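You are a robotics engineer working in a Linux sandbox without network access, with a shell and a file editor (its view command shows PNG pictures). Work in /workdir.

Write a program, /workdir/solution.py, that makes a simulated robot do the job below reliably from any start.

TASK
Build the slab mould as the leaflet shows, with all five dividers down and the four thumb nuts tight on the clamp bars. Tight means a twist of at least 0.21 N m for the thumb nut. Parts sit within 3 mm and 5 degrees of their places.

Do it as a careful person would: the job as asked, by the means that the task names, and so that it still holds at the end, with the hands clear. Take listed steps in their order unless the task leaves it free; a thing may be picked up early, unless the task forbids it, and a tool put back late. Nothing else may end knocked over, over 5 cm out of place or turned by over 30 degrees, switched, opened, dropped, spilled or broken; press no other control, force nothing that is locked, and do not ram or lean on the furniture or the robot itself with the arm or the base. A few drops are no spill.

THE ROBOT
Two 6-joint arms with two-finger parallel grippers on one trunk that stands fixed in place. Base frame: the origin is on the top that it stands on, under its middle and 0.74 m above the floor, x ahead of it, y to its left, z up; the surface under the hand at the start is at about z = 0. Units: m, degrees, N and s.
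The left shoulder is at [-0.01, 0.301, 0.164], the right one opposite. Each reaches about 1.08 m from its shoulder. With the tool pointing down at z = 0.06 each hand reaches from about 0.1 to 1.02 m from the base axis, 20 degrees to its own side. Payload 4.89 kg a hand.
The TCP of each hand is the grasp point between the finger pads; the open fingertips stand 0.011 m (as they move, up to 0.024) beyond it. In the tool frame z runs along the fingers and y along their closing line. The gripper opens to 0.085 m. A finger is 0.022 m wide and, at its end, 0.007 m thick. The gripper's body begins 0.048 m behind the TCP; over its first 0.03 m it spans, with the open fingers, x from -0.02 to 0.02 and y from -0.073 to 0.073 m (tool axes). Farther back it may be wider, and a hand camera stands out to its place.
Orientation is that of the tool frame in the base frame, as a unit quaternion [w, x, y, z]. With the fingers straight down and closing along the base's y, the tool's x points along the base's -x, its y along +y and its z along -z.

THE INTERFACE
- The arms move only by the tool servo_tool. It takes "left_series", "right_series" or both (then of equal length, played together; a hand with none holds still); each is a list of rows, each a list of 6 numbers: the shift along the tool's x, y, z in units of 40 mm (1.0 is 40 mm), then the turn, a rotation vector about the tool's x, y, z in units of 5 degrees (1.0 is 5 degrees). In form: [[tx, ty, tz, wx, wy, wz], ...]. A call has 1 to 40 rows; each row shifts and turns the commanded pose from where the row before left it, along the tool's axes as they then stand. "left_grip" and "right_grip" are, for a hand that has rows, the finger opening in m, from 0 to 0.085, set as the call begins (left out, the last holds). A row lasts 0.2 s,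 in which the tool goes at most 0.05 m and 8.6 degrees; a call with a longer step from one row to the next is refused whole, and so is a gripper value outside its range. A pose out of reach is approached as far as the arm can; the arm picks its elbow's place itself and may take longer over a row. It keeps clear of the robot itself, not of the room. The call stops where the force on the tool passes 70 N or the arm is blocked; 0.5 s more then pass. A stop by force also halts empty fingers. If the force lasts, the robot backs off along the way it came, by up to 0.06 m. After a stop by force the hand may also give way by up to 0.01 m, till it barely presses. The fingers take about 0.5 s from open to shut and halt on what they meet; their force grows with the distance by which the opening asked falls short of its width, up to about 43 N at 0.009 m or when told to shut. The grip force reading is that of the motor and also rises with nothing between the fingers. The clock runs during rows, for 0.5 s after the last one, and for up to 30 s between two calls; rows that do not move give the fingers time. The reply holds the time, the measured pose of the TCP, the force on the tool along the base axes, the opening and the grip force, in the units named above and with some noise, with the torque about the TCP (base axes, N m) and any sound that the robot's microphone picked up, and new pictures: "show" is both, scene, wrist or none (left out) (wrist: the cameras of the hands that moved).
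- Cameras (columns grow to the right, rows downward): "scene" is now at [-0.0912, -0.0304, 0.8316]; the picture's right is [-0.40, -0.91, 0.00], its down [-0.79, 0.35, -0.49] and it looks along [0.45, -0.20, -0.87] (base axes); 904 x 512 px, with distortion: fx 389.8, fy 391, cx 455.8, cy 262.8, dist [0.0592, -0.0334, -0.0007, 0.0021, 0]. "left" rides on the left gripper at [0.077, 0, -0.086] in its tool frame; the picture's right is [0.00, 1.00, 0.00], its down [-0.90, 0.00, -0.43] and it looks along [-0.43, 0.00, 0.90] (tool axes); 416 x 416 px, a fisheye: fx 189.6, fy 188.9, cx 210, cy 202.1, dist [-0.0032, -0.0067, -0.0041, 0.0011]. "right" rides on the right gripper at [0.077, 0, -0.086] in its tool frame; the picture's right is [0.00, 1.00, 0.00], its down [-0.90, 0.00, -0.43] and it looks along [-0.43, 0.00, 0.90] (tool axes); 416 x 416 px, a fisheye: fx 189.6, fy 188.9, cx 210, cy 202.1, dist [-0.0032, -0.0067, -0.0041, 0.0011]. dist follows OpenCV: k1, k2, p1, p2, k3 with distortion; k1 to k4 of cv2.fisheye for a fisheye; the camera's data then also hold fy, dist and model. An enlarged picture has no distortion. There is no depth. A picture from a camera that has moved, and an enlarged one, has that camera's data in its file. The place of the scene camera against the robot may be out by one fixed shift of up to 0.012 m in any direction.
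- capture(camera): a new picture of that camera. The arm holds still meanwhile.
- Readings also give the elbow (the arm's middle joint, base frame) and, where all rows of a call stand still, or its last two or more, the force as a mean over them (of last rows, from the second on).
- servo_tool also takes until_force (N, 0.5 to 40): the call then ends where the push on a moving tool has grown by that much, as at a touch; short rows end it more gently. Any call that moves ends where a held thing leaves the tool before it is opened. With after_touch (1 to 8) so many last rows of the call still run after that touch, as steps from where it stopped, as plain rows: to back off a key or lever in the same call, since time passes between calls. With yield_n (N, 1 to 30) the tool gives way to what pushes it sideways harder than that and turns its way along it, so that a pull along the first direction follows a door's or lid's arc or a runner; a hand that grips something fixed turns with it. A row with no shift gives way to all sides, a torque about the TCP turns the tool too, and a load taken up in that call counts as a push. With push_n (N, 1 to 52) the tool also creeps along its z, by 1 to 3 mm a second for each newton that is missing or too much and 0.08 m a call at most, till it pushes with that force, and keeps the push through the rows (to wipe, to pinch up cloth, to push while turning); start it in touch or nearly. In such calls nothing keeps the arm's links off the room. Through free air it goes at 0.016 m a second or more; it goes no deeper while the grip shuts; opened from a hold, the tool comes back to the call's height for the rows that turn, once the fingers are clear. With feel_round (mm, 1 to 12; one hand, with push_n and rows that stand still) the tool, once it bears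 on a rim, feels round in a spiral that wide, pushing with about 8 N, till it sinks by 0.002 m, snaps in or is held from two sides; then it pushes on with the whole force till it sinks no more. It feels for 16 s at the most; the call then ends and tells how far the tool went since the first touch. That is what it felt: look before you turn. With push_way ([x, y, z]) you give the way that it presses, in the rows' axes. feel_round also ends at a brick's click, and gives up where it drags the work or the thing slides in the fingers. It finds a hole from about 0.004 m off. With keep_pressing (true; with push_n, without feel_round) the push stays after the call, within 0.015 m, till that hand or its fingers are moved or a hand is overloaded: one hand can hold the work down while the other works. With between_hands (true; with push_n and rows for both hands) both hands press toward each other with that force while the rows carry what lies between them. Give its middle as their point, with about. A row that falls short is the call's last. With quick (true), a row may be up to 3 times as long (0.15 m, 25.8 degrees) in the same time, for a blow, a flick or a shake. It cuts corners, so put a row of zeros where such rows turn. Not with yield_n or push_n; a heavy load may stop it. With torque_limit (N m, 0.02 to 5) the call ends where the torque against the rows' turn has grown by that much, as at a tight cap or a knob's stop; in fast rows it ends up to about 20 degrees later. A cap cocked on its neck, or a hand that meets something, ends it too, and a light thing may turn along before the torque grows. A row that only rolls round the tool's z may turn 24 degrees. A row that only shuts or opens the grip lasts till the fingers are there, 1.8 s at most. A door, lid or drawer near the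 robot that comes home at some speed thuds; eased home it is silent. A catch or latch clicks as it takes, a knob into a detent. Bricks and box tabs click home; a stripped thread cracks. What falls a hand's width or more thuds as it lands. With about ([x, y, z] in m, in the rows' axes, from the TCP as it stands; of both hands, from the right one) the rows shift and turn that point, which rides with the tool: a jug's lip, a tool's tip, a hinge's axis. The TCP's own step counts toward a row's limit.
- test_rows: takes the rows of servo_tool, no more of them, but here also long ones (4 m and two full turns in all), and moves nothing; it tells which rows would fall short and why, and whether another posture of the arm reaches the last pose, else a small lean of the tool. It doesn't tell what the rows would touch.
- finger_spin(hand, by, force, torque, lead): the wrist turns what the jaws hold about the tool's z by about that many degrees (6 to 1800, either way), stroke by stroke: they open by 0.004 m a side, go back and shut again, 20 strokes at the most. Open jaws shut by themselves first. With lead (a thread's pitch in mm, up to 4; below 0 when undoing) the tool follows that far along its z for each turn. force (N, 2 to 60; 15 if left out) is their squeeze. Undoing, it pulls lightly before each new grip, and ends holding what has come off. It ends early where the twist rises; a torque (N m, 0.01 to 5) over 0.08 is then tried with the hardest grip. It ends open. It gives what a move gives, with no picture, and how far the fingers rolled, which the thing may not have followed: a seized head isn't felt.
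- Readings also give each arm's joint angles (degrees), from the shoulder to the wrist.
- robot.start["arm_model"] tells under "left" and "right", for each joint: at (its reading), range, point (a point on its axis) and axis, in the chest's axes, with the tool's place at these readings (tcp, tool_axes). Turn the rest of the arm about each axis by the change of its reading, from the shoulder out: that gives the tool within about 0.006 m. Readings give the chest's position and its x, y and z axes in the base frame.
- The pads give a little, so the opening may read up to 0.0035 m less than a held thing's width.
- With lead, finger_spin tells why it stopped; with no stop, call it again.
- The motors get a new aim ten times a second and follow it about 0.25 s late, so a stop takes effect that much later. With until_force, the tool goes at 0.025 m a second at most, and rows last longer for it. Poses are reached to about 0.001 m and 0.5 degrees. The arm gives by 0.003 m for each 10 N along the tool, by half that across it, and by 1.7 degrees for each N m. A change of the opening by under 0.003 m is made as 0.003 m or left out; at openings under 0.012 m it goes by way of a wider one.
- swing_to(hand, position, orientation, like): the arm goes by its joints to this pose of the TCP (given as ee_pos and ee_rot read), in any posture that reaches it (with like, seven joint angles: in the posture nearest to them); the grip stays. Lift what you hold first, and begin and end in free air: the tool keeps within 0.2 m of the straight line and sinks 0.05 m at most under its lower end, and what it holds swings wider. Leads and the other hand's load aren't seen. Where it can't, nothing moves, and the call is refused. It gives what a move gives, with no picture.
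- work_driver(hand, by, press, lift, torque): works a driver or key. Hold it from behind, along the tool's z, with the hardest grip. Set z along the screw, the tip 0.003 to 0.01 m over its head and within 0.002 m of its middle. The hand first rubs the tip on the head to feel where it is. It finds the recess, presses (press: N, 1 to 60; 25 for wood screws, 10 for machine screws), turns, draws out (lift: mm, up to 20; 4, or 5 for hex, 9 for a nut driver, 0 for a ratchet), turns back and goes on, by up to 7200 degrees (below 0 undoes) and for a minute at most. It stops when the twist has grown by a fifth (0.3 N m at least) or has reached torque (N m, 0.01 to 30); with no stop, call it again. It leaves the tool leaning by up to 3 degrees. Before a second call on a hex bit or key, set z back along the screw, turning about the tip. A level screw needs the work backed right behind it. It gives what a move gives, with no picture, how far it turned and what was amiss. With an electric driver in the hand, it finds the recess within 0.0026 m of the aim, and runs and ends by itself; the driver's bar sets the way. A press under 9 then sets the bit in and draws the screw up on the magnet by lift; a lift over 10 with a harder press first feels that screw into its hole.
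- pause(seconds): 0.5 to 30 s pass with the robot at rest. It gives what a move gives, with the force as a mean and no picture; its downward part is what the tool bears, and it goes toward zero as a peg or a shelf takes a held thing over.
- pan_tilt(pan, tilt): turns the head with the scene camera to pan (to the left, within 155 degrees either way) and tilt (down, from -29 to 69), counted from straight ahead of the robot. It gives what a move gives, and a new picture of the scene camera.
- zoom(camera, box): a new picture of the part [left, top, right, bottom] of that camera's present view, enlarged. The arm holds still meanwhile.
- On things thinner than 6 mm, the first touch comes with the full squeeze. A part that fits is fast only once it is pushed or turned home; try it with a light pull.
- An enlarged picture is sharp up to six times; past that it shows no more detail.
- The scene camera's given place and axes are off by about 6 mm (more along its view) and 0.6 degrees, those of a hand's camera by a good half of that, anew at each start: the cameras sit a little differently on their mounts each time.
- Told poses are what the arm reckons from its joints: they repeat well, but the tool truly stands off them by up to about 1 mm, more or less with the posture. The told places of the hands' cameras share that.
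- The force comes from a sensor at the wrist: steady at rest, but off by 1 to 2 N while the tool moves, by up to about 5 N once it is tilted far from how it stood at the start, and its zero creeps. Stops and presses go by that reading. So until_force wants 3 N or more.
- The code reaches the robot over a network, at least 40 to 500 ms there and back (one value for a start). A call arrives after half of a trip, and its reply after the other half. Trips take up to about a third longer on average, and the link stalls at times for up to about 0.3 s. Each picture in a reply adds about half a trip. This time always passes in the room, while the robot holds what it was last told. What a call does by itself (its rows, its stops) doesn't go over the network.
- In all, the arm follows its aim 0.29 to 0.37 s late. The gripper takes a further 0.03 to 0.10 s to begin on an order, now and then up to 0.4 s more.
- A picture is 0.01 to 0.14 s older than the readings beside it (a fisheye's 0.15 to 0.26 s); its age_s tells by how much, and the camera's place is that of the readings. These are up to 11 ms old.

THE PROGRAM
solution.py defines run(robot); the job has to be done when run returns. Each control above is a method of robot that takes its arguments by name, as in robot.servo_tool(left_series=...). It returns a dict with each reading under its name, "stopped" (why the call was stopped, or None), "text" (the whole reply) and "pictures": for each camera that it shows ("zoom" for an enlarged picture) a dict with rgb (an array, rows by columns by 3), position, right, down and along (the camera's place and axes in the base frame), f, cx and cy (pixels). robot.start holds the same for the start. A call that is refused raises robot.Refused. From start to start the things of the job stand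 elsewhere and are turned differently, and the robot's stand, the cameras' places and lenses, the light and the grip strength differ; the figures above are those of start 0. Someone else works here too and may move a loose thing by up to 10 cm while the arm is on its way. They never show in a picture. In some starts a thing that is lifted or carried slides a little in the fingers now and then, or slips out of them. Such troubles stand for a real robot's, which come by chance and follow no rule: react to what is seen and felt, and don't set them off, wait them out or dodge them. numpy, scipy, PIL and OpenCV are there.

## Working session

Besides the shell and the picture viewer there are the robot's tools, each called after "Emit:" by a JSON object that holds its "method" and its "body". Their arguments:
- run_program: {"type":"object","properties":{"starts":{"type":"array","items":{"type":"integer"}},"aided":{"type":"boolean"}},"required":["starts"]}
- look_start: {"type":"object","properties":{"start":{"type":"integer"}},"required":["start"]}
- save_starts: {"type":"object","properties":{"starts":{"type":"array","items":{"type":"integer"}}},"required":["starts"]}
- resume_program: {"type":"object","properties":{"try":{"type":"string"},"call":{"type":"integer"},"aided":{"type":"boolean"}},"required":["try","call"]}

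Start 0 reads:
time_s: 0.0
left_ee_pos: [0.5601, -0.0319, 0.3232]
left_ee_rot: [0.0, 0.0, 1.0, 0.0]
left_wrist_force: [0.0, 0.0, 0.0]
left_moment: [0.0, 0.0, 0.0]
left_gripper_width: 0.0852
left_finger_force: 0.1
left_joint angles: [30.7, 23.4, 0.0, 65.0, 88.4, 90.0, 30.6]
left_elbow: [0.201, 0.3279, 0.554]
right_ee_pos: [0.4226, -0.5255, 0.3278]
right_ee_rot: [0.0, -0.001, 1.0, -0.001]
right_wrist_force: [0.0, 0.0, 0.0]
right_moment: [0.0, 0.0, 0.0]
right_gripper_width: 0.0852
right_finger_force: 0.2
right_joint angles: [-37.0, -19.1, 0.0, 108.5, 89.5, 90.1, -37.1]
right_elbow: [-0.0471, -0.331, 0.5659]
chest position: [-0.0002, -0.0, 0.164]
chest axes: [[1.0, 0.0004, 0.0], [-0.0004, 1.0, 0.0], [0.0, 0.0, 1.0]]
head pan, tilt: [-23.8, 60.3]
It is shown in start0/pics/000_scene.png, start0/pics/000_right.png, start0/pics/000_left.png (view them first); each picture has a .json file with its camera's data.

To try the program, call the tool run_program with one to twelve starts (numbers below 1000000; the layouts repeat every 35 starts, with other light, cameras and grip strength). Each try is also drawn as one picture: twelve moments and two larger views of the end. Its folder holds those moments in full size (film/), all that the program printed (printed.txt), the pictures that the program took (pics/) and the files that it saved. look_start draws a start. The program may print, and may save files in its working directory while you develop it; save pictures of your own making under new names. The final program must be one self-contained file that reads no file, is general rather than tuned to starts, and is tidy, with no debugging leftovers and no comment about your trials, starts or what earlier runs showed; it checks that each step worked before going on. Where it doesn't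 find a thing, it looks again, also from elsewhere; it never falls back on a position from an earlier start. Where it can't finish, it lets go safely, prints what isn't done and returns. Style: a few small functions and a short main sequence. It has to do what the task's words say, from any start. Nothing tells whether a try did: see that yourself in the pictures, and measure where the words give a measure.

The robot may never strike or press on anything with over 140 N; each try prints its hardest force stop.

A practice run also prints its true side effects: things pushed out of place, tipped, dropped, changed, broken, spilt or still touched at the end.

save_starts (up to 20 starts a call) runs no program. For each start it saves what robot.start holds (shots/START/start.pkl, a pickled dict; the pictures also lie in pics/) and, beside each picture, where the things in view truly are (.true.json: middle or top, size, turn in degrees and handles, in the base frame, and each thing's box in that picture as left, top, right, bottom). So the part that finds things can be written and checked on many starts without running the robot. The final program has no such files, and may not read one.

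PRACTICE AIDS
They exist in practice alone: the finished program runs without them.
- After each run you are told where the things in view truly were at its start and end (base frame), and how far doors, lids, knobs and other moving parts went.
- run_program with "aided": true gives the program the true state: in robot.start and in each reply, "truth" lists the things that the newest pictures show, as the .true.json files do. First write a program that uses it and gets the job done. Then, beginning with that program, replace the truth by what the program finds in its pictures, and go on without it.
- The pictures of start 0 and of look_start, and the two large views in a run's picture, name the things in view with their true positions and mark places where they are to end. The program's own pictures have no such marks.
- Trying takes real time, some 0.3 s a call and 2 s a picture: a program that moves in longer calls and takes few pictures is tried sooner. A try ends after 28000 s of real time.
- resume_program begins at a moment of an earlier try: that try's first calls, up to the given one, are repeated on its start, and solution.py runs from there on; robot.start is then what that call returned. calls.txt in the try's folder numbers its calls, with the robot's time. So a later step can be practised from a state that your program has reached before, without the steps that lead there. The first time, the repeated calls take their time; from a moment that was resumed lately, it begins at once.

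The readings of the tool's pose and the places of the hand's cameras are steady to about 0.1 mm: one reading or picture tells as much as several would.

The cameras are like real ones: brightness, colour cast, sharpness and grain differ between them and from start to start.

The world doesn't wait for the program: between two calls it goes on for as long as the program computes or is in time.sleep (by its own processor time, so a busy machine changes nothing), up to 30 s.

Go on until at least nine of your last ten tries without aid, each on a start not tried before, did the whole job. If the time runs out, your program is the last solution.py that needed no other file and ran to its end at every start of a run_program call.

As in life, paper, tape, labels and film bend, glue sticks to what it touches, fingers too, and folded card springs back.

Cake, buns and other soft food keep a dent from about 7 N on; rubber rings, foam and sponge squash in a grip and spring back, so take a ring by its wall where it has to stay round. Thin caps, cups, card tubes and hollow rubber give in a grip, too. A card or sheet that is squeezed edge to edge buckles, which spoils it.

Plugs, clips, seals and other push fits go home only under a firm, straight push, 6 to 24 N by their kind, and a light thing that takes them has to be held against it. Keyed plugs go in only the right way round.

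```bash
cd /workdir; ls -laR . | head -50; cat start0/pics/*.json; nproc; free -g; python3 -c "import cv2, scipy, numpy; print(cv2.__version__, scipy.__version__, numpy.__version__)"
```

```text
.:
total 16
drwxr-xr-x  4 agent agent 4096 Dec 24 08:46 .
drwxr-xr-x 22 root  root  4096 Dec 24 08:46 ..
drwxr-xr-x  2 agent agent 4096 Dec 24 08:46 pics
drwxr-xr-x  3 agent agent 4096 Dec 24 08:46 start0

./pics:
total 8
drwxr-xr-x 2 agent agent 4096 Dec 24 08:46 .
drwxr-xr-x 4 agent agent 4096 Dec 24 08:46 ..

./start0:
total 12
drwxr-xr-x 3 agent agent 4096 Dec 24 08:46 .
drwxr-xr-x 4 agent agent 4096 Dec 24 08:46 ..
drwxr-xr-x 2 agent agent 4096 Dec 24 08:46 pics

./start0/pics:
total 1108
drwxr-xr-x 2 agent agent   4096 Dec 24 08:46 .
drwxr-xr-x 3 agent agent   4096 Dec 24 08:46 ..
-rw-r--r-- 1 agent agent    273 Jan  1  1970 000_left.json
-rw-r--r-- 1 agent agent 227504 Jan  1  1970 000_left.png
-rw-r--r-- 1 agent agent    271 Jan  1  1970 000_right.json
-rw-r--r-- 1 agent agent 223766 Jan  1  1970 000_right.png
-rw-r--r-- 1 agent agent    279 Jan  1  1970 000_scene.json
-rw-r--r-- 1 agent agent 656773 Jan  1  1970 000_scene.png
{"position": [0.4824, -0.031, 0.4091], "right": [0.0004, 1.0, -0.001], "down": [0.9032, 0.0001, 0.4293], "along": [0.4293, -0.0011, -0.9032], "f": 189.6, "cx": 210.0, "cy": 202.1, "fy": 188.9, "dist": [-0.0032, -0.0067, -0.0041, 0.0011], "model": "fisheye", "age_s": 0.186}{"position": [0.3454, -0.5249, 0.4129], "right": [-0.0003, 1.0, -0.0024], "down": [0.9028, 0.0013, 0.43], "along": [0.43, -0.002, -0.9028], "f": 189.6, "cx": 210.0, "cy": 202.1, "fy": 188.9, "dist": [-0.0032, -0.0067, -0.0041, 0.0011], "model": "fisheye", "age_s": 0.192}{"position": [-0.0912, -0.0304, 0.8316], "right": [-0.4038, -0.9148, 0.0], "down": [-0.7949, 0.3509, -0.495], "along":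 [0.4528, -0.1999, -0.8689], "f": 389.8, "cx": 455.8, "cy": 262.8, "fy": 391.0, "dist": [0.0592, -0.0334, -0.0007, 0.0021, 0], "model": "radial", "age_s": 0.097}2
               total        used        free      shared  buff/cache   available
Mem:               3           0           3           0           0           3
Swap:              0           0           0
4.12.0 1.16.1 2.3.5
```

View /workdir/start0/pics/000_scene.png

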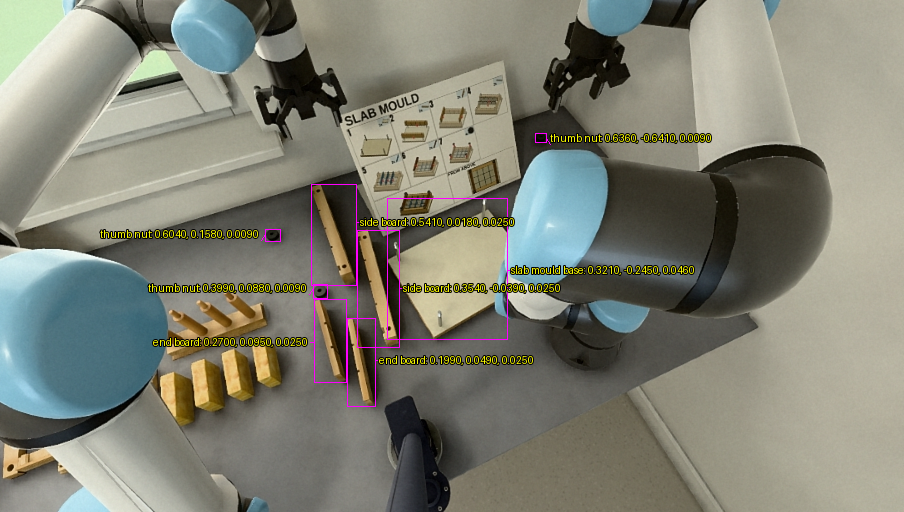

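View /workdir/start0/pics/000_right.png

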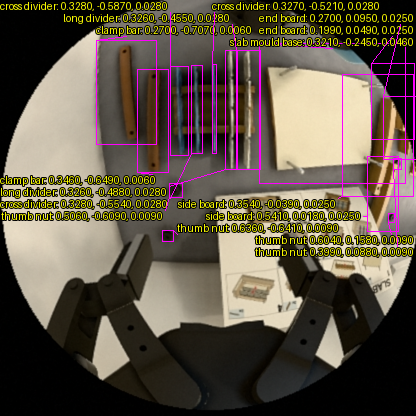

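View /workdir/start0/pics/000_left.png

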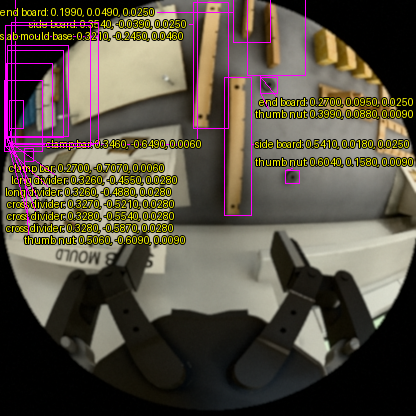

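Emit:
{"method": "save_starts", "body": {"starts": [0,1,2,3,4,5,6,7,8,9,10,11,12,13,14,15,16,17,18,19]}}

```text
shots/0: start.pkl, pics/000_scene.true.json, pics/000_right.true.json, pics/000_left.true.json
shots/1: start.pkl, pics/000_scene.true.json, pics/000_right.true.json, pics/000_left.true.json
shots/2: start.pkl, pics/000_scene.true.json, pics/000_right.true.json, pics/000_left.true.json
shots/3: start.pkl, pics/000_scene.true.json, pics/000_right.true.json, pics/000_left.true.json
shots/4: start.pkl, pics/000_scene.true.json, pics/000_right.true.json, pics/000_left.true.json
shots/5: start.pkl, pics/000_scene.true.json, pics/000_right.true.json, pics/000_left.true.json
shots/6: start.pkl, pics/000_scene.true.json, pics/000_right.true.json, pics/000_left.true.json
shots/7: start.pkl, pics/000_scene.true.json, pics/000_right.true.json, pics/000_left.true.json
shots/8: start.pkl, pics/000_scene.true.json, pics/000_right.true.json, pics/000_left.true.json
shots/9: start.pkl, pics/000_scene.true.json, pics/000_right.true.json, pics/000_left.true.json
shots/10: start.pkl, pics/000_scene.true.json, pics/000_right.true.json, pics/000_left.true.json
shots/11: start.pkl, pics/000_scene.true.json, pics/000_right.true.json, pics/000_left.true.json
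shots/12: start.pkl, pics/000_scene.true.json, pics/000_right.true.json, pics/000_left.true.json
shots/13: start.pkl, pics/000_scene.true.json, pics/000_right.true.json, pics/000_left.true.json
shots/14: start.pkl, pics/000_scene.true.json, pics/000_right.true.json, pics/000_left.true.json
shots/15: start.pkl, pics/000_scene.true.json, pics/000_right.true.json, pics/000_left.true.json
shots/16: start.pkl, pics/000_scene.true.json, pics/000_right.true.json, pics/000_left.true.json
shots/17: start.pkl, pics/000_scene.true.json, pics/000_right.true.json, pics/000_left.true.json
shots/18: start.pkl, pics/000_scene.true.json, pics/000_right.true.json, pics/000_left.true.json
shots/19: start.pkl, pics/000_scene.true.json, pics/000_right.true.json, pics/000_left.true.json
```

Emit:
{"method": "look_start", "body": {"start": 1}}

```text
time_s: 0.0
left_ee_pos: [0.4742, -0.0154, 0.2901]
left_ee_rot: [0.0, 0.0, 1.0, 0.0]
left_wrist_force: [0.0, 0.0, 0.0]
left_moment: [0.0, 0.0, 0.0]
left_gripper_width: 0.0852
left_finger_force: 0.0
left_joint angles: [33.5, 13.1, 0.0, 83.6, 96.7, 90.0, 33.6]
left_elbow: [0.1361, 0.3611, 0.578]
right_ee_pos: [0.2671, -0.3925, 0.3074]
right_ee_rot: [0.0, 0.0, 1.0, 0.0]
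right_wrist_force: [0.0, 0.0, 0.0]
right_moment: [0.0, 0.0, 0.0]
right_gripper_width: 0.0852
right_finger_force: 0.1
right_joint angles: [-32.4, -48.5, 0.0, 123.2, 74.7, 90.0, -32.4]
right_elbow: [-0.2049, -0.2438, 0.4459]
chest position: [-0.0001, 0.0001, 0.164]
chest axes: [[1.0, 0.0004, 0.0], [-0.0004, 1.0, 0.0], [0.0, 0.0, 1.0]]
head pan, tilt: [-32.2, 60.9]
pictures: runs/002_start1/pics/000_scene.png, runs/002_start1/pics/000_right.png, runs/002_start1/pics/000_left.png
```

```bash
cd /workdir; for f in shots/0/pics/*.true.json; do echo $f; python3 -c "
import json,sys
d=json.load(open('$f'))
if isinstance(d,dict):
    for k,v in d.items():
        if isinstance(v,list):
            print(k)
            for x in v: print('  ',x)
        else: print(k,v)
else:
    for x in d: print(x)
"; done; python3 -c "
import pickle
d=pickle.load(open('shots/0/start.pkl','rb'))
for k,v in d.items():
    if k=='pictures':
        for c,p in v.items(): print(c,{a:(b if a!='rgb' else b.shape) for a,b in p.items()})
    else: print(k,v)
"
```

```text
shots/0/pics/000_left.true.json
time_s 0.0
things
   {'name': 'slab mould base', 'centre': [0.321, -0.245, 0.046], 'size': [0.3, 0.232, 0.092], 'yaw': -82.0, 'tilt': 0, 'foot_top_z': [0.0, 0.092], 'box': [15, -7, 197, 144]}
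   {'name': 'side board', 'centre': [0.354, -0.039, 0.025], 'size': [0.286, 0.026, 0.05], 'yaw': -5.0, 'tilt': 0, 'foot_top_z': [0.0, 0.05], 'box': [193, 2, 228, 128]}
   {'name': 'end board', 'centre': [0.199, 0.049, 0.025], 'size': [0.176, 0.012, 0.05], 'yaw': -5.0, 'tilt': 0, 'foot_top_z': [0.0, 0.05], 'box': [233, -7, 270, 42]}
   {'name': 'clamp bar', 'centre': [0.346, -0.649, 0.006], 'size': [0.226, 0.024, 0.012], 'yaw': -3.0, 'tilt': 0, 'foot_top_z': [0.0, 0.012], 'box': [4, 80, 42, 151]}
   {'name': 'side board', 'centre': [0.541, 0.018, 0.025], 'size': [0.286, 0.026, 0.05], 'yaw': 0.0, 'tilt': 0, 'foot_top_z': [0.0, 0.05], 'box': [224, 77, 251, 215]}
   {'name': 'end board', 'centre': [0.27, 0.095, 0.025], 'size': [0.176, 0.012, 0.05], 'yaw': 180.0, 'tilt': 0, 'foot_top_z': [0.0, 0.05], 'box': [247, -5, 305, 75]}
   {'name': 'clamp bar', 'centre': [0.27, -0.707, 0.006], 'size': [0.226, 0.024, 0.012], 'yaw': -176.0, 'tilt': 0, 'foot_top_z': [0.0, 0.012], 'box': [9, 100, 23, 128]}
   {'name': 'long divider', 'centre': [0.326, -0.455, 0.028], 'size': [0.24, 0.003, 0.044], 'yaw': 1.0, 'tilt': 0, 'foot_top_z': [0.006, 0.05], 'box': [11, 22, 98, 143]}
   {'name': 'long divider', 'centre': [0.326, -0.488, 0.028], 'size': [0.24, 0.003, 0.044], 'yaw': 1.0, 'tilt': 0, 'foot_top_z': [0.006, 0.05], 'box': [5, 25, 90, 146]}
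   {'name': 'cross divider', 'centre': [0.327, -0.521, 0.028], 'size': [0.174, 0.003, 0.044], 'yaw': 1.0, 'tilt': 0, 'foot_top_z': [0.006, 0.05], 'box': [7, 45, 68, 136]}
   {'name': 'cross divider', 'centre': [0.328, -0.554, 0.028], 'size': [0.174, 0.003, 0.044], 'yaw': 1.0, 'tilt': 0, 'foot_top_z': [0.006, 0.05], 'box': [7, 50, 63, 137]}
   {'name': 'cross divider', 'centre': [0.328, -0.587, 0.028], 'size': [0.174, 0.003, 0.044], 'yaw': 1.0, 'tilt': 0, 'foot_top_z': [0.006, 0.05], 'box': [6, 63, 52, 137]}
   {'name': 'thumb nut', 'centre': [0.604, 0.158, 0.009], 'size': [0.03, 0.03, 0.017], 'yaw': 44.0, 'tilt': 0, 'foot_top_z': [0.0, 0.017], 'box': [285, 170, 299, 183]}
   {'name': 'thumb nut', 'centre': [0.399, 0.088, 0.009], 'size': [0.03, 0.03, 0.017], 'yaw': -107.0, 'tilt': 0, 'foot_top_z': [0.0, 0.017], 'box': [260, 77, 277, 93]}
   {'name': 'thumb nut', 'centre': [0.506, -0.609, 0.009], 'size': [0.03, 0.03, 0.017], 'yaw': -79.0, 'tilt': 0, 'foot_top_z': [0.0, 0.017], 'box': [24, 148, 33, 161]}
   {'name': 'thumb nut', 'centre': [0.636, -0.641, 0.009], 'size': [0.03, 0.03, 0.017], 'yaw': -128.0, 'tilt': 0, 'foot_top_z': [0.0, 0.017]}
shots/0/pics/000_right.true.json
time_s 0.0
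things
   {'name': 'slab mould base', 'centre': [0.321, -0.245, 0.046], 'size': [0.3, 0.232, 0.092], 'yaw': -82.0, 'tilt': 0, 'foot_top_z': [0.0, 0.092], 'box': [259, 43, 405, 183]}
   {'name': 'side board', 'centre': [0.354, -0.039, 0.025], 'size': [0.286, 0.026, 0.05], 'yaw': -5.0, 'tilt': 0, 'foot_top_z': [0.0, 0.05], 'box': [342, 74, 413, 196]}
   {'name': 'end board', 'centre': [0.199, 0.049, 0.025], 'size': [0.176, 0.012, 0.05], 'yaw': -5.0, 'tilt': 0, 'foot_top_z': [0.0, 0.05], 'box': [371, 63, 414, 139]}
   {'name': 'clamp bar', 'centre': [0.346, -0.649, 0.006], 'size': [0.226, 0.024, 0.012], 'yaw': -3.0, 'tilt': 0, 'foot_top_z': [0.0, 0.012], 'box': [137, 69, 168, 172]}
   {'name': 'side board', 'centre': [0.541, 0.018, 0.025], 'size': [0.286, 0.026, 0.05], 'yaw': 0.0, 'tilt': 0, 'foot_top_z': [0.0, 0.05], 'box': [367, 156, 398, 231]}
   {'name': 'end board', 'centre': [0.27, 0.095, 0.025], 'size': [0.176, 0.012, 0.05], 'yaw': 180.0, 'tilt': 0, 'foot_top_z': [0.0, 0.05], 'box': [383, 96, 418, 159]}
   {'name': 'clamp bar', 'centre': [0.27, -0.707, 0.006], 'size': [0.226, 0.024, 0.012], 'yaw': -176.0, 'tilt': 0, 'foot_top_z': [0.0, 0.012], 'box': [96, 40, 156, 144]}
   {'name': 'long divider', 'centre': [0.326, -0.455, 0.028], 'size': [0.24, 0.003, 0.044], 'yaw': 1.0, 'tilt': 0, 'foot_top_z': [0.006, 0.05], 'box': [236, 50, 260, 169]}
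   {'name': 'long divider', 'centre': [0.326, -0.488, 0.028], 'size': [0.24, 0.003, 0.044], 'yaw': 1.0, 'tilt': 0, 'foot_top_z': [0.006, 0.05], 'box': [225, 50, 237, 169]}
   {'name': 'cross divider', 'centre': [0.327, -0.521, 0.028], 'size': [0.174, 0.003, 0.044], 'yaw': 1.0, 'tilt': 0, 'foot_top_z': [0.006, 0.05], 'box': [212, 64, 216, 153]}
   {'name': 'cross divider', 'centre': [0.328, -0.554, 0.028], 'size': [0.174, 0.003, 0.044], 'yaw': 1.0, 'tilt': 0, 'foot_top_z': [0.006, 0.05], 'box': [191, 65, 202, 153]}
   {'name': 'cross divider', 'centre': [0.328, -0.587, 0.028], 'size': [0.174, 0.003, 0.044], 'yaw': 1.0, 'tilt': 0, 'foot_top_z': [0.006, 0.05], 'box': [170, 66, 188, 155]}
   {'name': 'thumb nut', 'centre': [0.604, 0.158, 0.009], 'size': [0.03, 0.03, 0.017], 'yaw': 44.0, 'tilt': 0, 'foot_top_z': [0.0, 0.017], 'box': [388, 213, 394, 222]}
   {'name': 'thumb nut', 'centre': [0.399, 0.088, 0.009], 'size': [0.03, 0.03, 0.017], 'yaw': -107.0, 'tilt': 0, 'foot_top_z': [0.0, 0.017], 'box': [393, 158, 401, 169]}
   {'name': 'thumb nut', 'centre': [0.506, -0.609, 0.009], 'size': [0.03, 0.03, 0.017], 'yaw': -79.0, 'tilt': 0, 'foot_top_z': [0.0, 0.017], 'box': [169, 183, 182, 197]}
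   {'name': 'thumb nut', 'centre': [0.636, -0.641, 0.009], 'size': [0.03, 0.03, 0.017], 'yaw': -128.0, 'tilt': 0, 'foot_top_z': [0.0, 0.017], 'box': [162, 230, 173, 241]}
shots/0/pics/000_scene.true.json
time_s 0.0
things
   {'name': 'slab mould base', 'centre': [0.321, -0.245, 0.046], 'size': [0.3, 0.232, 0.092], 'yaw': -82.0, 'tilt': 0, 'foot_top_z': [0.0, 0.092], 'box': [387, 198, 507, 339]}
   {'name': 'side board', 'centre': [0.354, -0.039, 0.025], 'size': [0.286, 0.026, 0.05], 'yaw': -5.0, 'tilt': 0, 'foot_top_z': [0.0, 0.05], 'box': [357, 230, 399, 347]}
   {'name': 'end board', 'centre': [0.199, 0.049, 0.025], 'size': [0.176, 0.012, 0.05], 'yaw': -5.0, 'tilt': 0, 'foot_top_z': [0.0, 0.05], 'box': [347, 318, 375, 406]}
   {'name': 'clamp bar', 'centre': [0.346, -0.649, 0.006], 'size': [0.226, 0.024, 0.012], 'yaw': -3.0, 'tilt': 0, 'foot_top_z': [0.0, 0.012]}
   {'name': 'side board', 'centre': [0.541, 0.018, 0.025], 'size': [0.286, 0.026, 0.05], 'yaw': 0.0, 'tilt': 0, 'foot_top_z': [0.0, 0.05], 'box': [311, 184, 356, 285]}
   {'name': 'end board', 'centre': [0.27, 0.095, 0.025], 'size': [0.176, 0.012, 0.05], 'yaw': 180.0, 'tilt': 0, 'foot_top_z': [0.0, 0.05], 'box': [314, 299, 346, 382]}
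   {'name': 'clamp bar', 'centre': [0.27, -0.707, 0.006], 'size': [0.226, 0.024, 0.012], 'yaw': -176.0, 'tilt': 0, 'foot_top_z': [0.0, 0.012]}
   {'name': 'long divider', 'centre': [0.326, -0.455, 0.028], 'size': [0.24, 0.003, 0.044], 'yaw': 1.0, 'tilt': 0, 'foot_top_z': [0.006, 0.05]}
   {'name': 'long divider', 'centre': [0.326, -0.488, 0.028], 'size': [0.24, 0.003, 0.044], 'yaw': 1.0, 'tilt': 0, 'foot_top_z': [0.006, 0.05]}
   {'name': 'cross divider', 'centre': [0.327, -0.521, 0.028], 'size': [0.174, 0.003, 0.044], 'yaw': 1.0, 'tilt': 0, 'foot_top_z': [0.006, 0.05]}
   {'name': 'cross divider', 'centre': [0.328, -0.554, 0.028], 'size': [0.174, 0.003, 0.044], 'yaw': 1.0, 'tilt': 0, 'foot_top_z': [0.006, 0.05]}
   {'name': 'cross divider', 'centre': [0.328, -0.587, 0.028], 'size': [0.174, 0.003, 0.044], 'yaw': 1.0, 'tilt': 0, 'foot_top_z': [0.006, 0.05]}
   {'name': 'thumb nut', 'centre': [0.604, 0.158, 0.009], 'size': [0.03, 0.03, 0.017], 'yaw': 44.0, 'tilt': 0, 'foot_top_z': [0.0, 0.017], 'box': [265, 229, 280, 241]}
   {'name': 'thumb nut', 'centre': [0.399, 0.088, 0.009], 'size': [0.03, 0.03, 0.017], 'yaw': -107.0, 'tilt': 0, 'foot_top_z': [0.0, 0.017], 'box': [313, 284, 327, 298]}
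   {'name': 'thumb nut', 'centre': [0.506, -0.609, 0.009], 'size': [0.03, 0.03, 0.017], 'yaw': -79.0, 'tilt': 0, 'foot_top_z': [0.0, 0.017]}
   {'name': 'thumb nut', 'centre': [0.636, -0.641, 0.009], 'size': [0.03, 0.03, 0.017], 'yaw': -128.0, 'tilt': 0, 'foot_top_z': [0.0, 0.017], 'box': [535, 133, 546, 142]}
stopped None
text time_s: 0.0
left_ee_pos: [0.5601, -0.0319, 0.3232]
left_ee_rot: [0.0, 0.0, 1.0, 0.0]
left_wrist_force: [0.0, 0.0, 0.0]
left_moment: [0.0, 0.0, 0.0]
left_gripper_width: 0.0852
left_finger_force: 0.1
left_joint angles: [30.7, 23.4, 0.0, 65.0, 88.4, 90.0, 30.6]
left_elbow: [0.201, 0.3279, 0.554]
right_ee_pos: [0.4226, -0.5255, 0.3278]
right_ee_rot: [0.0, -0.001, 1.0, -0.001]
right_wrist_force: [0.0, 0.0, 0.0]
right_moment: [0.0, 0.0, 0.0]
right_gripper_width: 0.0852
right_finger_force: 0.2
right_joint angles: [-37.0, -19.1, 0.0, 108.5, 89.5, 90.1, -37.1]
right_elbow: [-0.0471, -0.331, 0.5659]
chest position: [-0.0002, -0.0, 0.164]
chest axes: [[1.0, 0.0004, 0.0], [-0.0004, 1.0, 0.0], [0.0, 0.0, 1.0]]
head pan, tilt: [-23.8, 60.3]
time_s 0.0
left_ee_pos [0.5601, -0.0319, 0.3232]
left_ee_rot [0.0, 0.0, 1.0, 0.0]
left_wrist_force [0.0, 0.0, 0.0]
left_moment [0.0, 0.0, 0.0]
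left_gripper_width 0.0852
left_finger_force 0.1
left_joint angles [30.7, 23.4, 0.0, 65.0, 88.4, 90.0, 30.6]
left_elbow [0.201, 0.3279, 0.554]
right_ee_pos [0.4226, -0.5255, 0.3278]
right_ee_rot [0.0, -0.001, 1.0, -0.001]
right_wrist_force [0.0, 0.0, 0.0]
right_moment [0.0, 0.0, 0.0]
right_gripper_width 0.0852
right_finger_force 0.2
right_joint angles [-37.0, -19.1, 0.0, 108.5, 89.5, 90.1, -37.1]
right_elbow [-0.0471, -0.331, 0.5659]
chest position [-0.0002, -0.0, 0.164]
chest axes [[1.0, 0.0004, 0.0], [-0.0004, 1.0, 0.0], [0.0, 0.0, 1.0]]
head pan, tilt [-23.8, 60.3]
scene {'position': array([-0.0912, -0.0304,  0.8316]), 'right': array([-0.4038, -0.9148,  0.    ]), 'down': array([-0.7949,  0.3509, -0.495 ]), 'along': array([ 0.4528, -0.1999, -0.8689]), 'f': 389.8, 'cx': 455.8, 'cy': 262.8, 'fy': 391.0, 'dist': array([ 0.0592, -0.0334, -0.0007,  0.0021,  0.    ]), 'model': 'radial', 'age_s': 0.097, 'rgb': (512, 904, 3)}
right {'position': array([ 0.3454, -0.5249,  0.4129]), 'right': array([-3.0e-04,  1.0e+00, -2.4e-03]), 'down': array([0.9028, 0.0013, 0.43  ]), 'along': array([ 0.43  , -0.002 , -0.9028]), 'f': 189.6, 'cx': 210.0, 'cy': 202.1, 'fy': 188.9, 'dist': array([-0.0032, -0.0067, -0.0041,  0.0011]), 'model': 'fisheye', 'age_s': 0.192, 'rgb': (416, 416, 3)}
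left {'position': array([ 0.4824, -0.031 ,  0.4091]), 'right': array([ 4.e-04,  1.e+00, -1.e-03]), 'down': array([9.032e-01, 1.000e-04, 4.293e-01]), 'along': array([ 0.4293, -0.0011, -0.9032]), 'f': 189.6, 'cx': 210.0, 'cy': 202.1, 'fy': 188.9, 'dist': array([-0.0032, -0.0067, -0.0041,  0.0011]), 'model': 'fisheye', 'age_s': 0.186, 'rgb': (416, 416, 3)}
arm_model {'left': {'at': [30.65, 23.39, 0.0, 64.99, 88.38, 90.0, 30.64], 'range': [[-170.0, 170.0], [-95.0, 112.0], [0.0, 0.0], [2.0, 164.0], [-66.0, 273.0], [-170.0, 170.0], [-175.0, 175.0]], 'point': [[0.06, 0.42, 0.0], [-0.0104, 0.3013, 0.0], [-0.0104, 0.3013, 0.0], [0.2016, 0.328, 0.3901], [0.5387, 0.1282, 0.4012], [0.4739, 0.0189, 0.4012], [0.5599, -0.0321, 0.3012]], 'axis': [[0.0, 0.0, -1.0], [0.5098, 0.8603, 0.0], [0.0, 0.0, 0.0], [0.5098, 0.8603, 0.0], [-0.5098, -0.8603, 0.0], [0.8603, -0.5098, 0.0], [0.0, 0.0, 1.0]], 'slides': [False, False, False, False, False, False, False], 'tcp': [0.5599, -0.0321, 0.1592], 'tool_axes': [[-1.0, 0.0003, 0.0], [0.0003, 1.0, 0.0], [0.0, 0.0, -1.0]]}, 'right': {'at': [-37.03, -19.14, 0.0, 108.53, 89.45, 90.05, -37.07], 'range': [[-170.0, 170.0], [-95.0, 112.0], [0.0, 0.0], [2.0, 164.0], [-66.0, 273.0], [-170.0, 170.0], [-175.0, 175.0]], 'point': [[0.06, -0.42, 0.0], [0.1431, -0.3098, 0.0], [0.1431, -0.3098, 0.0], [-0.047, -0.3305, 0.4016], [0.2659, -0.5666, 0.4057], [0.3424, -0.4652, 0.4057], [0.4223, -0.5255, 0.3058]], 'axis': [[0.0, 0.0, 1.0], [0.6022, 0.7983, 0.0], [0.0, 0.0, 0.0], [0.6022, 0.7983, 0.0], [-0.6022, -0.7983, 0.0], [-0.7983, 0.6022, -0.001], [0.0003, -0.0013, -1.0]], 'slides': [False, False, False, False, False, False, False], 'tcp': [0.4223, -0.5257, 0.1637], 'tool_axes': [[-1.0, -0.0006, -0.0003], [-0.0006, 1.0, -0.0013], [0.0003, -0.0013, -1.0]]}}
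```

View /workdir/runs/002_start1/pics/000_scene.png

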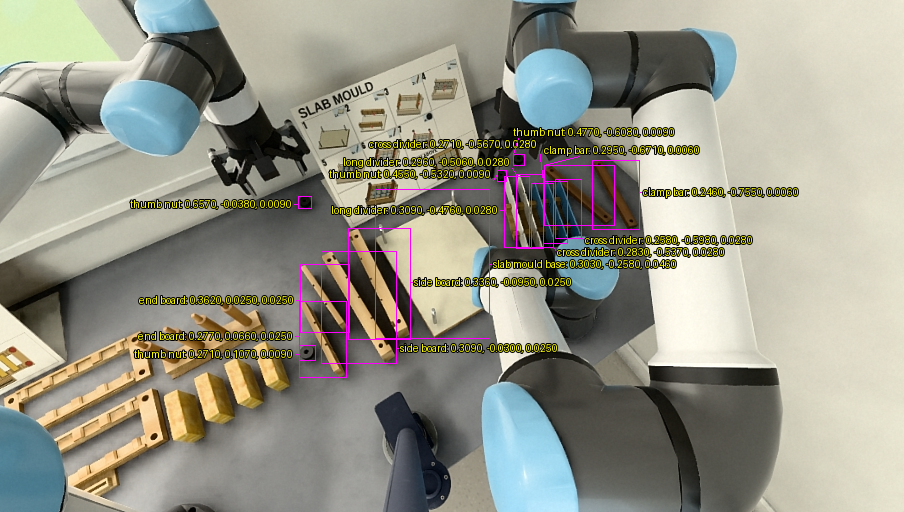

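Emit:
{"method": "save_starts", "body": {"starts": [20,21,22,23,24,25,26,27,28,29,30,31,32,33,34]}}

```text
shots/20: start.pkl, pics/000_scene.true.json, pics/000_right.true.json, pics/000_left.true.json
shots/21: start.pkl, pics/000_scene.true.json, pics/000_right.true.json, pics/000_left.true.json
shots/22: start.pkl, pics/000_scene.true.json, pics/000_right.true.json, pics/000_left.true.json
shots/23: start.pkl, pics/000_scene.true.json, pics/000_right.true.json, pics/000_left.true.json
shots/24: start.pkl, pics/000_scene.true.json, pics/000_right.true.json, pics/000_left.true.json
shots/25: start.pkl, pics/000_scene.true.json, pics/000_right.true.json, pics/000_left.true.json
shots/26: start.pkl, pics/000_scene.true.json, pics/000_right.true.json, pics/000_left.true.json
shots/27: start.pkl, pics/000_scene.true.json, pics/000_right.true.json, pics/000_left.true.json
shots/28: start.pkl, pics/000_scene.true.json, pics/000_right.true.json, pics/000_left.true.json
shots/29: start.pkl, pics/000_scene.true.json, pics/000_right.true.json, pics/000_left.true.json
shots/30: start.pkl, pics/000_scene.true.json, pics/000_right.true.json, pics/000_left.true.json
shots/31: start.pkl, pics/000_scene.true.json, pics/000_right.true.json, pics/000_left.true.json
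shots/32: start.pkl, pics/000_scene.true.json, pics/000_right.true.json, pics/000_left.true.json
shots/33: start.pkl, pics/000_scene.true.json, pics/000_right.true.json, pics/000_left.true.json
shots/34: start.pkl, pics/000_scene.true.json, pics/000_right.true.json, pics/000_left.true.json
```

```bash
cd /workdir; mkdir -p dev; cat > dev/layouts.py <<'E'
import json,glob,numpy as np,cv2,pickle
def truth(s):
    T={}
    for c in ['scene','left','right']:
        for t in json.load(open(f'/workdir/shots/{s}/pics/000_{c}.true.json'))['things']:
            T[(t['name'],tuple(t['centre']))]=t
    return list(T.values())
if __name__=='__main__':
    ims=[]
    for s in range(35):
        T=truth(s)
        from collections import Counter
        d=pickle.load(open(f'/workdir/shots/{s}/start.pkl','rb'))
        b=[t for t in T if 'base' in t['name']][0]
        print(s,len(T),b['centre'],b['yaw'],sorted(set((t['name'],tuple(t['size']),t['tilt']) for t in T)) if s==0 else len(set((t['name'],tuple(t['size']),t['tilt']) for t in T+truth(0))),d['left_ee_pos'],d['right_ee_pos'],d['head pan, tilt'],d['chest position'],d['pictures']['scene']['position'])
        im=np.full((240,360,3),255,np.uint8)
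        P=lambda x,y:(int(120-y*250),int(225-x*250))
        for t in T:
            c=t['centre'];a=np.radians(t['yaw']);u=np.array([np.cos(a),np.sin(a)]);v=np.array([-u[1],u[0]])
            pts=[P(*(np.array(c[:2])+i*u*t['size'][0]/2+j*v*t['size'][1]/2)) for i,j in[(1,1),(1,-1),(-1,-1),(-1,1)]]
            col={'sl':(0,0,0),'si':(0,128,255),'en':(0,200,0),'cl':(0,0,160),'lo':(128,128,128),'cr':(255,0,0),'th':(255,0,255)}[t['name'][:2]]
            cv2.polylines(im,[np.array(pts)],True,col,1)
        cv2.circle(im,P(.06,.42),18,(0,0,0));cv2.circle(im,P(.06,-.42),18,(0,0,0));cv2.circle(im,P(0,0),3,(0,0,0))
        cv2.putText(im,str(s),(5,20),0,.6,(0,0,0));cv2.rectangle(im,(0,0),(359,239),(200,200,200))
        ims.append(im)
    cv2.imwrite('/workdir/dev/layouts.png',np.vstack([np.hstack(ims[i*5:i*5+5]) for i in range(7)]))
E
python3 dev/layouts.py
cat > solution.py <<'E'
import numpy as np
def run(robot):
    r=robot.zoom(camera='scene',box=[335,55,525,245])
    print(r['text'])
    print({k:(v if k!='rgb' else v.shape) for k,v in r['pictures']['zoom'].items()})
    for b in ([340,95,440,175],[420,70,520,150],[355,140,455,230],[430,125,520,210]):
        robot.zoom(camera='scene',box=b)
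    robot.zoom(camera='scene',box=[300,180,420,350])
    robot.zoom(camera='scene',box=[290,275,400,410])
    robot.zoom(camera='scene',box=[380,190,520,345])
    r=robot.zoom(camera='right',box=[130,40,270,180])
    print({k:(v if k!='rgb' else v.shape) for k,v in r['pictures']['zoom'].items()})
    r=robot.zoom(camera='right',box=[260,50,400,190])
    r=robot.capture(camera='right')
    print(r['text'], r.keys())
E
```

```text
0 16 [0.321, -0.245, 0.046] -82.0 [('clamp bar', (0.226, 0.024, 0.012), 0), ('cross divider', (0.174, 0.003, 0.044), 0), ('end board', (0.176, 0.012, 0.05), 0), ('long divider', (0.24, 0.003, 0.044), 0), ('side board', (0.286, 0.026, 0.05), 0), ('slab mould base', (0.3, 0.232, 0.092), 0), ('thumb nut', (0.03, 0.03, 0.017), 0)] [0.5601, -0.0319, 0.3232] [0.4226, -0.5255, 0.3278] [-23.8, 60.3] [-0.0002, -0.0, 0.164] [-0.0912 -0.0304  0.8316]
1 16 [0.303, -0.258, 0.046] 0.0 7 [0.4742, -0.0154, 0.2901] [0.2671, -0.3925, 0.3074] [-32.2, 60.9] [-0.0001, 0.0001, 0.164] [-0.0972 -0.0397  0.8309]
2 16 [0.306, -0.048, 0.046] -86.0 7 [0.4748, -0.004, 0.2696] [0.3572, -0.4316, 0.303] [-16.6, 63.4] [-0.0001, -0.0001, 0.164] [-0.0922 -0.0203  0.8277]
3 16 [0.268, -0.013, 0.046] -90.0 7 [0.5602, 0.0311, 0.2712] [0.4224, -0.3697, 0.3419] [-5.1, 65.4] [-0.0002, 0.0, 0.1638] [-0.0926 -0.0061  0.8253]
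4 16 [0.29, -0.397, 0.046] -8.0 7 [0.3816, -0.0732, 0.3614] [0.2993, -0.3684, 0.3467] [-33.3, 58.7] [0.0002, 0.0001, 0.1639] [-0.0952 -0.0426  0.8339]
5 16 [0.264, -0.279, 0.046] -90.0 7 [0.4746, -0.0162, 0.2782] [0.4695, -0.5032, 0.301] [-30.3, 63.4] [-0.0001, -0.0002, 0.164] [-0.099  -0.0357  0.8278]
6 16 [0.3, -0.175, 0.046] 168.0 7 [0.4695, -0.0691, 0.2778] [0.5104, -0.5334, 0.3081] [-18.5, 61.2] [0.0001, 0.0001, 0.164] [-0.0899 -0.0234  0.8305]
7 16 [0.315, -0.152, 0.046] -93.0 7 [0.558, -0.0583, 0.3119] [0.5058, -0.5581, 0.3428] [-11.9, 61.9] [-0.0, -0.0001, 0.1641] [-0.0887 -0.0151  0.8296]
8 16 [0.313, -0.433, 0.046] -88.0 7 [0.5612, -0.0014, 0.3513] [0.325, -0.4574, 0.2673] [-36.5, 58.3] [-0.0001, -0.0, 0.1636] [-0.0973 -0.0464  0.8343]
9 16 [0.328, -0.359, 0.046] -90.0 7 [0.3865, -0.0356, 0.336] [0.4061, -0.4982, 0.3397] [-45.7, 58.9] [0.0001, -0.0001, 0.1638] [-0.1061 -0.0552  0.8336]
10 16 [0.319, -0.456, 0.046] -90.0 7 [0.5606, -0.0272, 0.3179] [0.4768, -0.5017, 0.3401] [-43.8, 56.8] [-0.0001, -0.0002, 0.1643] [-0.1022 -0.0554  0.8365]
11 16 [0.298, -0.068, 0.046] 8.0 7 [0.3825, -0.0674, 0.286] [0.3077, -0.4695, 0.2827] [-0.1, 62.7] [0.0001, -0.0001, 0.1641] [-8.830e-02 -1.000e-04  8.286e-01]
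12 16 [0.224, -0.083, 0.046] 2.0 7 [0.3836, -0.0614, 0.3551] [0.3547, -0.4353, 0.337] [-3.5, 63.7] [-0.0, -0.0001, 0.1641] [-0.09   -0.0044  0.8273]
13 16 [0.284, -0.059, 0.046] -91.0 7 [0.5605, -0.0261, 0.3443] [0.4197, -0.4392, 0.3725] [-6.5, 60.8] [0.0001, 0.0001, 0.1637] [-0.086  -0.0085  0.831 ]
14 16 [0.291, -0.177, 0.046] -175.0 7 [0.4742, -0.0229, 0.2776] [0.383, -0.41, 0.2758] [-14.8, 63.7] [0.0001, 0.0, 0.1638] [-0.0921 -0.0179  0.8274]
15 16 [0.264, -0.157, 0.046] 19.0 7 [0.4747, -0.0139, 0.2951] [0.227, -0.3147, 0.2898] [-14.6, 62.2] [0.0001, 0.0002, 0.1641] [-0.0899 -0.0183  0.8293]
16 16 [0.343, -0.338, 0.046] -179.0 7 [0.3882, -0.0156, 0.37] [0.3345, -0.5153, 0.2747] [-27.5, 54.8] [-0.0001, -0.0, 0.1641] [-0.0867 -0.0381  0.8393]
17 16 [0.312, -0.042, 0.046] -83.0 7 [0.3811, -0.0746, 0.3658] [0.3206, -0.4607, 0.3351] [0.8, 61.8] [-0.0, -0.0001, 0.164] [-0.0871  0.001   0.8297]
18 16 [0.339, -0.459, 0.046] -87.0 7 [0.5568, -0.0705, 0.3063] [0.4589, -0.5519, 0.2835] [-46.6, 61.4] [0.0001, 0.0, 0.164] [-0.1094 -0.0536  0.8303]
19 16 [0.329, -0.06, 0.046] -91.0 7 [0.5607, -0.0202, 0.3227] [0.3858, -0.4721, 0.3566] [1.2, 62.7] [-0.0001, 0.0001, 0.164] [-0.0884  0.0014  0.8286]
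20 16 [0.251, -0.358, 0.046] -88.0 7 [0.3827, -0.0674, 0.2949] [0.3499, -0.509, 0.3069] [-31.3, 64.6] [-0.0001, -0.0001, 0.164] [-0.1012 -0.0358  0.8262]
21 16 [0.283, -0.174, 0.046] -11.0 7 [0.5597, -0.0386, 0.3172] [0.3482, -0.4406, 0.3126] [-18.4, 60.4] [0.0001, 0.0002, 0.1641] [-0.0889 -0.0237  0.8315]
22 16 [0.31, -0.061, 0.046] -5.0 7 [0.4714, -0.0565, 0.2687] [0.383, -0.4097, 0.376] [-2.6, 60.3] [-0.0001, -0.0002, 0.164] [-0.0849 -0.0034  0.8316]
23 16 [0.333, -0.304, 0.046] -87.0 7 [0.3842, -0.0562, 0.3619] [0.4157, -0.465, 0.3294] [-30.2, 60.3] [0.0, 0.0, 0.164] [-0.0949 -0.0378  0.8318]
24 16 [0.265, -0.128, 0.046] -14.0 7 [0.387, -0.0421, 0.3007] [0.4546, -0.5207, 0.3326] [-25.0, 61.8] [0.0001, -0.0, 0.164] [-0.0939 -0.0308  0.8297]
25 16 [0.289, -0.064, 0.046] -92.0 7 [0.5611, -0.005, 0.3063] [0.3558, -0.434, 0.2935] [-15.1, 61.0] [-0.0001, 0.0001, 0.164] [-0.0884 -0.0193  0.8308]
26 16 [0.259, -0.466, 0.046] -92.0 7 [0.3851, -0.0512, 0.3477] [0.2903, -0.376, 0.2702] [-52.6, 59.5] [-0.0001, 0.0002, 0.164] [-0.1136 -0.0606  0.8327]
27 16 [0.365, -0.348, 0.046] -91.0 7 [0.4746, -0.0179, 0.2694] [0.2054, -0.7847, 0.3039] [-35.4, 61.0] [-0.0001, 0.0, 0.1641] [-0.0995 -0.0431  0.8309]
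28 16 [0.248, -0.056, 0.046] 179.0 7 [0.388, -0.0058, 0.3686] [0.3806, -0.4116, 0.3545] [-19.8, 64.6] [-0.0001, -0.0001, 0.164] [-0.0952 -0.0234  0.8263]
29 16 [0.293, -0.024, 0.046] 1.0 7 [0.4679, -0.0788, 0.3712] [0.3162, -0.4639, 0.2728] [-14.9, 64.7] [-0.0002, 0.0002, 0.1639] [-0.0936 -0.0177  0.8262]
30 16 [0.256, -0.048, 0.046] 25.0 7 [0.4714, -0.0569, 0.2682] [0.3592, -0.4306, 0.3387] [-3.1, 63.1] [-0.0, 0.0, 0.164] [-0.089  -0.0039  0.8281]
31 16 [0.28, -0.243, 0.046] 176.0 7 [0.4733, -0.042, 0.3022] [0.2266, -0.3158, 0.2879] [-20.0, 59.8] [0.0002, 0.0002, 0.1641] [-0.0887 -0.026   0.8324]
32 16 [0.286, -0.451, 0.046] -6.0 8 [0.3839, -0.0572, 0.3176] [0.219, -0.3211, 0.3254] [-46.4, 54.0] [-0.0001, -0.0002, 0.1639] [-0.1022 -0.0606  0.8405]Traceback (most recent call last):
  File "/workdir/dev/layouts.py", line 21, in <module>
    col={'sl':(0,0,0),'si':(0,128,255),'en':(0,200,0),'cl':(0,0,160),'lo':(128,128,128),'cr':(255,0,0),'th':(255,0,255)}[t['name'][:2]]
        ~~~~~~~~~~~~~~~~~~~~~~~~~~~~~~~~~~~~~~~~~~~~~~~~~~~~~~~~~~~~~~~~~~~~~~~~~~~~~~~~~~~~~~~~~~~~~~~~~~~~~~~~~~~~~~~~^^^^^^^^^^^^^^^
KeyError: 'co'
```

Emit:
{"method": "run_program", "body": {"starts": [0], "aided": true}}

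```text
start 0: the program ran to its end; ended at 1 s after 11 calls; force stops 0; side effects: none; picture: runs/004_start0/film.png
truly, at the start (base frame, m): slab mould base middle [0.321, -0.245, 0.046], turned -82.0 degrees; side board middle [0.354, -0.039, 0.025], turned -5.0 degrees; end board middle [0.199, 0.049, 0.025], turned -5.0 degrees; clamp bar middle [0.346, -0.649, 0.006], turned -3.0 degrees; side board middle [0.541, 0.018, 0.025], turned 0.0 degrees; end board middle [0.27, 0.095, 0.025], turned 180.0 degrees; clamp bar middle [0.27, -0.707, 0.006], turned -176.0 degrees; long divider middle [0.326, -0.455, 0.028], turned 1.0 degrees; long divider middle [0.326, -0.488, 0.028], turned 1.0 degrees; cross divider middle [0.327, -0.521, 0.028], turned 1.0 degrees; cross divider middle [0.328, -0.554, 0.028], turned 1.0 degrees; cross divider middle [0.328, -0.587, 0.028], turned 1.0 degrees; thumb nut middle [0.604, 0.158, 0.009], turned 44.0 degrees; thumb nut middle [0.399, 0.088, 0.009], turned -107.0 degrees; thumb nut middle [0.506, -0.609, 0.009], turned -79.0 degrees; thumb nut middle [0.636, -0.641, 0.009], turned -128.0 degrees
truly, at the end (base frame, m): slab mould base middle [0.321, -0.245, 0.046], turned -82.0 degrees; side board middle [0.354, -0.039, 0.025], turned -5.0 degrees; end board middle [0.199, 0.049, 0.025], turned -5.0 degrees; clamp bar middle [0.346, -0.649, 0.006], turned -3.0 degrees; side board middle [0.541, 0.018, 0.025], turned 0.0 degrees; end board middle [0.27, 0.095, 0.025], turned 180.0 degrees; clamp bar middle [0.27, -0.707, 0.006], turned -176.0 degrees; long divider middle [0.326, -0.455, 0.028], turned 1.0 degrees; long divider middle [0.326, -0.488, 0.028], turned 1.0 degrees; cross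 divider middle [0.327, -0.521, 0.028], turned 1.0 degrees; cross divider middle [0.328, -0.554, 0.028], turned 1.0 degrees; cross divider middle [0.328, -0.587, 0.028], turned 1.0 degrees; thumb nut middle [0.604, 0.158, 0.009], turned 44.0 degrees; thumb nut middle [0.399, 0.088, 0.009], turned -107.0 degrees; thumb nut middle [0.506, -0.609, 0.009], turned -79.0 degrees; thumb nut middle [0.636, -0.641, 0.009], turned -128.0 degrees
2.75 times; it has an f, cx and cy of its own
{'position': array([-0.0913, -0.0304,  0.8316]), 'right': array([-0.4042, -0.9147,  0.    ]), 'down': array([-0.7948,  0.3512, -0.495 ]), 'along': array([ 0.4528, -0.2   , -0.8689]), 'f': 1071.7, 'cx': 522.6, 'cy': 561.2, 'age_s': 0.1, 'rgb': (513, 904, 3)}
{'position': array([ 0.3452, -0.5251,  0.413 ]), 'right': array([-3.0e-04,  1.0e+00, -2.4e-03]), 'down': array([0.9028, 0.0013, 0.4301]), 'along': array([ 0.4301, -0.002 , -0.9028]), 'f': 351.5, 'cx': 239.9, 'cy': 457.3, 'age_s': 0.188, 'rgb': (416, 416, 3)}
taken dict_keys(['stopped', 'text', 'taken', 'truth', 'pictures'])
```

View /workdir/dev/layouts.png

```text
The path /workdir/dev/layouts.png does not exist. Please provide a valid path.
```

```bash
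cd /workdir; sed -i "s/'th':(255,0,255)}\[t\['name'\]\[:2\]\]/'th':(255,0,255)}.get(t['name'][:2],(0,255,255))/" dev/layouts.py; python3 dev/layouts.py | tail -3; python3 -c "
from dev.layouts import *
for t in truth(32): print(t)"; ls runs/004_start0 runs/004_start0/*/; cat runs/004_start0/calls.txt
```

```text
32 16 [0.286, -0.451, 0.046] -6.0 8 [0.3839, -0.0572, 0.3176] [0.219, -0.3211, 0.3254] [-46.4, 54.0] [-0.0001, -0.0002, 0.1639] [-0.1022 -0.0606  0.8405]
33 16 [0.306, -0.049, 0.046] -96.0 7 [0.384, -0.0573, 0.3095] [0.3788, -0.4134, 0.371] [-9.3, 60.3] [0.0, 0.0001, 0.1639] [-0.0858 -0.0121  0.8317]
34 16 [0.279, -0.28, 0.046] 174.0 7 [0.5609, -0.0045, 0.3505] [0.513, -0.2821, 0.2719] [-45.7, 59.0] [0.0, 0.0, 0.1639] [-0.1063 -0.0551  0.8334]
{'name': 'slab mould base', 'centre': [0.286, -0.451, 0.046], 'size': [0.3, 0.232, 0.092], 'yaw': -6.0, 'tilt': 0, 'foot_top_z': [0.0, 0.092], 'box': [90, 111, 208, 253]}
{'name': 'side board', 'centre': [0.355, -0.245, 0.025], 'size': [0.286, 0.026, 0.05], 'yaw': -4.0, 'tilt': 0, 'foot_top_z': [0.0, 0.05], 'box': [227, 150, 258, 264]}
{'name': 'end board', 'centre': [0.318, -0.124, 0.025], 'size': [0.176, 0.012, 0.05], 'yaw': 5.0, 'tilt': 0, 'foot_top_z': [0.0, 0.05], 'box': [281, 160, 300, 234]}
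{'name': 'clamp bar', 'centre': [0.357, -0.842, 0.006], 'size': [0.226, 0.024, 0.012], 'yaw': 0.0, 'tilt': 0, 'foot_top_z': [0.0, 0.012], 'box': [38, 173, 64, 238]}
{'name': 'side board', 'centre': [0.373, -0.174, 0.025], 'size': [0.286, 0.026, 0.05], 'yaw': 178.0, 'tilt': 0, 'foot_top_z': [0.0, 0.05], 'box': [252, 158, 287, 268]}
{'name': 'end board', 'centre': [0.27, -0.052, 0.025], 'size': [0.176, 0.012, 0.05], 'yaw': -174.0, 'tilt': 0, 'foot_top_z': [0.0, 0.05], 'box': [306, 142, 332, 218]}
{'name': 'clamp bar', 'centre': [0.249, -0.888, 0.006], 'size': [0.226, 0.024, 0.012], 'yaw': 1.0, 'tilt': 0, 'foot_top_z': [0.0, 0.012], 'box': [20, 137, 52, 210]}
{'name': 'long divider', 'centre': [0.243, -0.64, 0.028], 'size': [0.24, 0.003, 0.044], 'yaw': -14.0, 'tilt': 0, 'foot_top_z': [0.006, 0.05], 'box': [70, 123, 94, 217]}
{'name': 'long divider', 'centre': [0.235, -0.672, 0.028], 'size': [0.24, 0.003, 0.044], 'yaw': -14.0, 'tilt': 0, 'foot_top_z': [0.006, 0.05], 'box': [60, 121, 85, 215]}
{'name': 'cross divider', 'centre': [0.227, -0.704, 0.028], 'size': [0.174, 0.003, 0.044], 'yaw': -14.0, 'tilt': 0, 'foot_top_z': [0.006, 0.05], 'box': [52, 134, 75, 201]}
{'name': 'cross divider', 'centre': [0.219, -0.736, 0.028], 'size': [0.174, 0.003, 0.044], 'yaw': -14.0, 'tilt': 0, 'foot_top_z': [0.006, 0.05], 'box': [43, 133, 65, 199]}
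{'name': 'cross divider', 'centre': [0.211, -0.768, 0.028], 'size': [0.174, 0.003, 0.044], 'yaw': -14.0, 'tilt': 0, 'foot_top_z': [0.006, 0.05], 'box': [36, 132, 58, 197]}
{'name': 'thumb nut', 'centre': [0.525, -0.065, 0.009], 'size': [0.03, 0.03, 0.017], 'yaw': 120.0, 'tilt': 0, 'foot_top_z': [0.0, 0.017]}
{'name': 'thumb nut', 'centre': [0.445, -0.079, 0.009], 'size': [0.03, 0.03, 0.017], 'yaw': -115.0, 'tilt': 0, 'foot_top_z': [0.0, 0.017], 'box': [289, 232, 299, 243]}
{'name': 'thumb nut', 'centre': [0.509, -0.798, 0.009], 'size': [0.03, 0.03, 0.017], 'yaw': -137.0, 'tilt': 0, 'foot_top_z': [0.0, 0.017], 'box': [68, 243, 77, 253]}
{'name': 'corner post', 'centre': [0.4, 0.04, 0.069], 'size': [0.02, 0.02, 0.126], 'yaw': -90.0, 'tilt': 0, 'foot_top_z': [0.006, 0.132], 'box': [328, 220, 356, 251]}
runs/004_start0:
calls.txt
film
film.png
pics
printed.txt
solution.py

runs/004_start0/film/:
00_0s.png
01_0s.png
02_0s.png
03_0s.png
04_0s.png
05_0s.png
06_1s.png
07_1s.png
08_1s.png
09_1s.png
10_1s.png
11_1s.png

runs/004_start0/pics/:
000_left.json
000_left.png
000_right.json
000_right.png
000_scene.json
000_scene.png
001_zoom.json
001_zoom.png
002_zoom.json
002_zoom.png
003_zoom.json
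003_zoom.png
004_zoom.json
004_zoom.png
005_zoom.json
005_zoom.png
006_zoom.json
006_zoom.png
007_zoom.json
007_zoom.png
008_zoom.json
008_zoom.png
009_zoom.json
009_zoom.png
010_zoom.json
010_zoom.png
011_right.json
011_right.png
1 0.1 s zoom
2 0.2 s zoom
3 0.3 s zoom
4 0.4 s zoom
5 0.5 s zoom
6 0.6 s zoom
7 0.7 s zoom
8 0.9 s zoom
9 1.0 s zoom
10 1.1 s zoom
11 1.2 s capture
```

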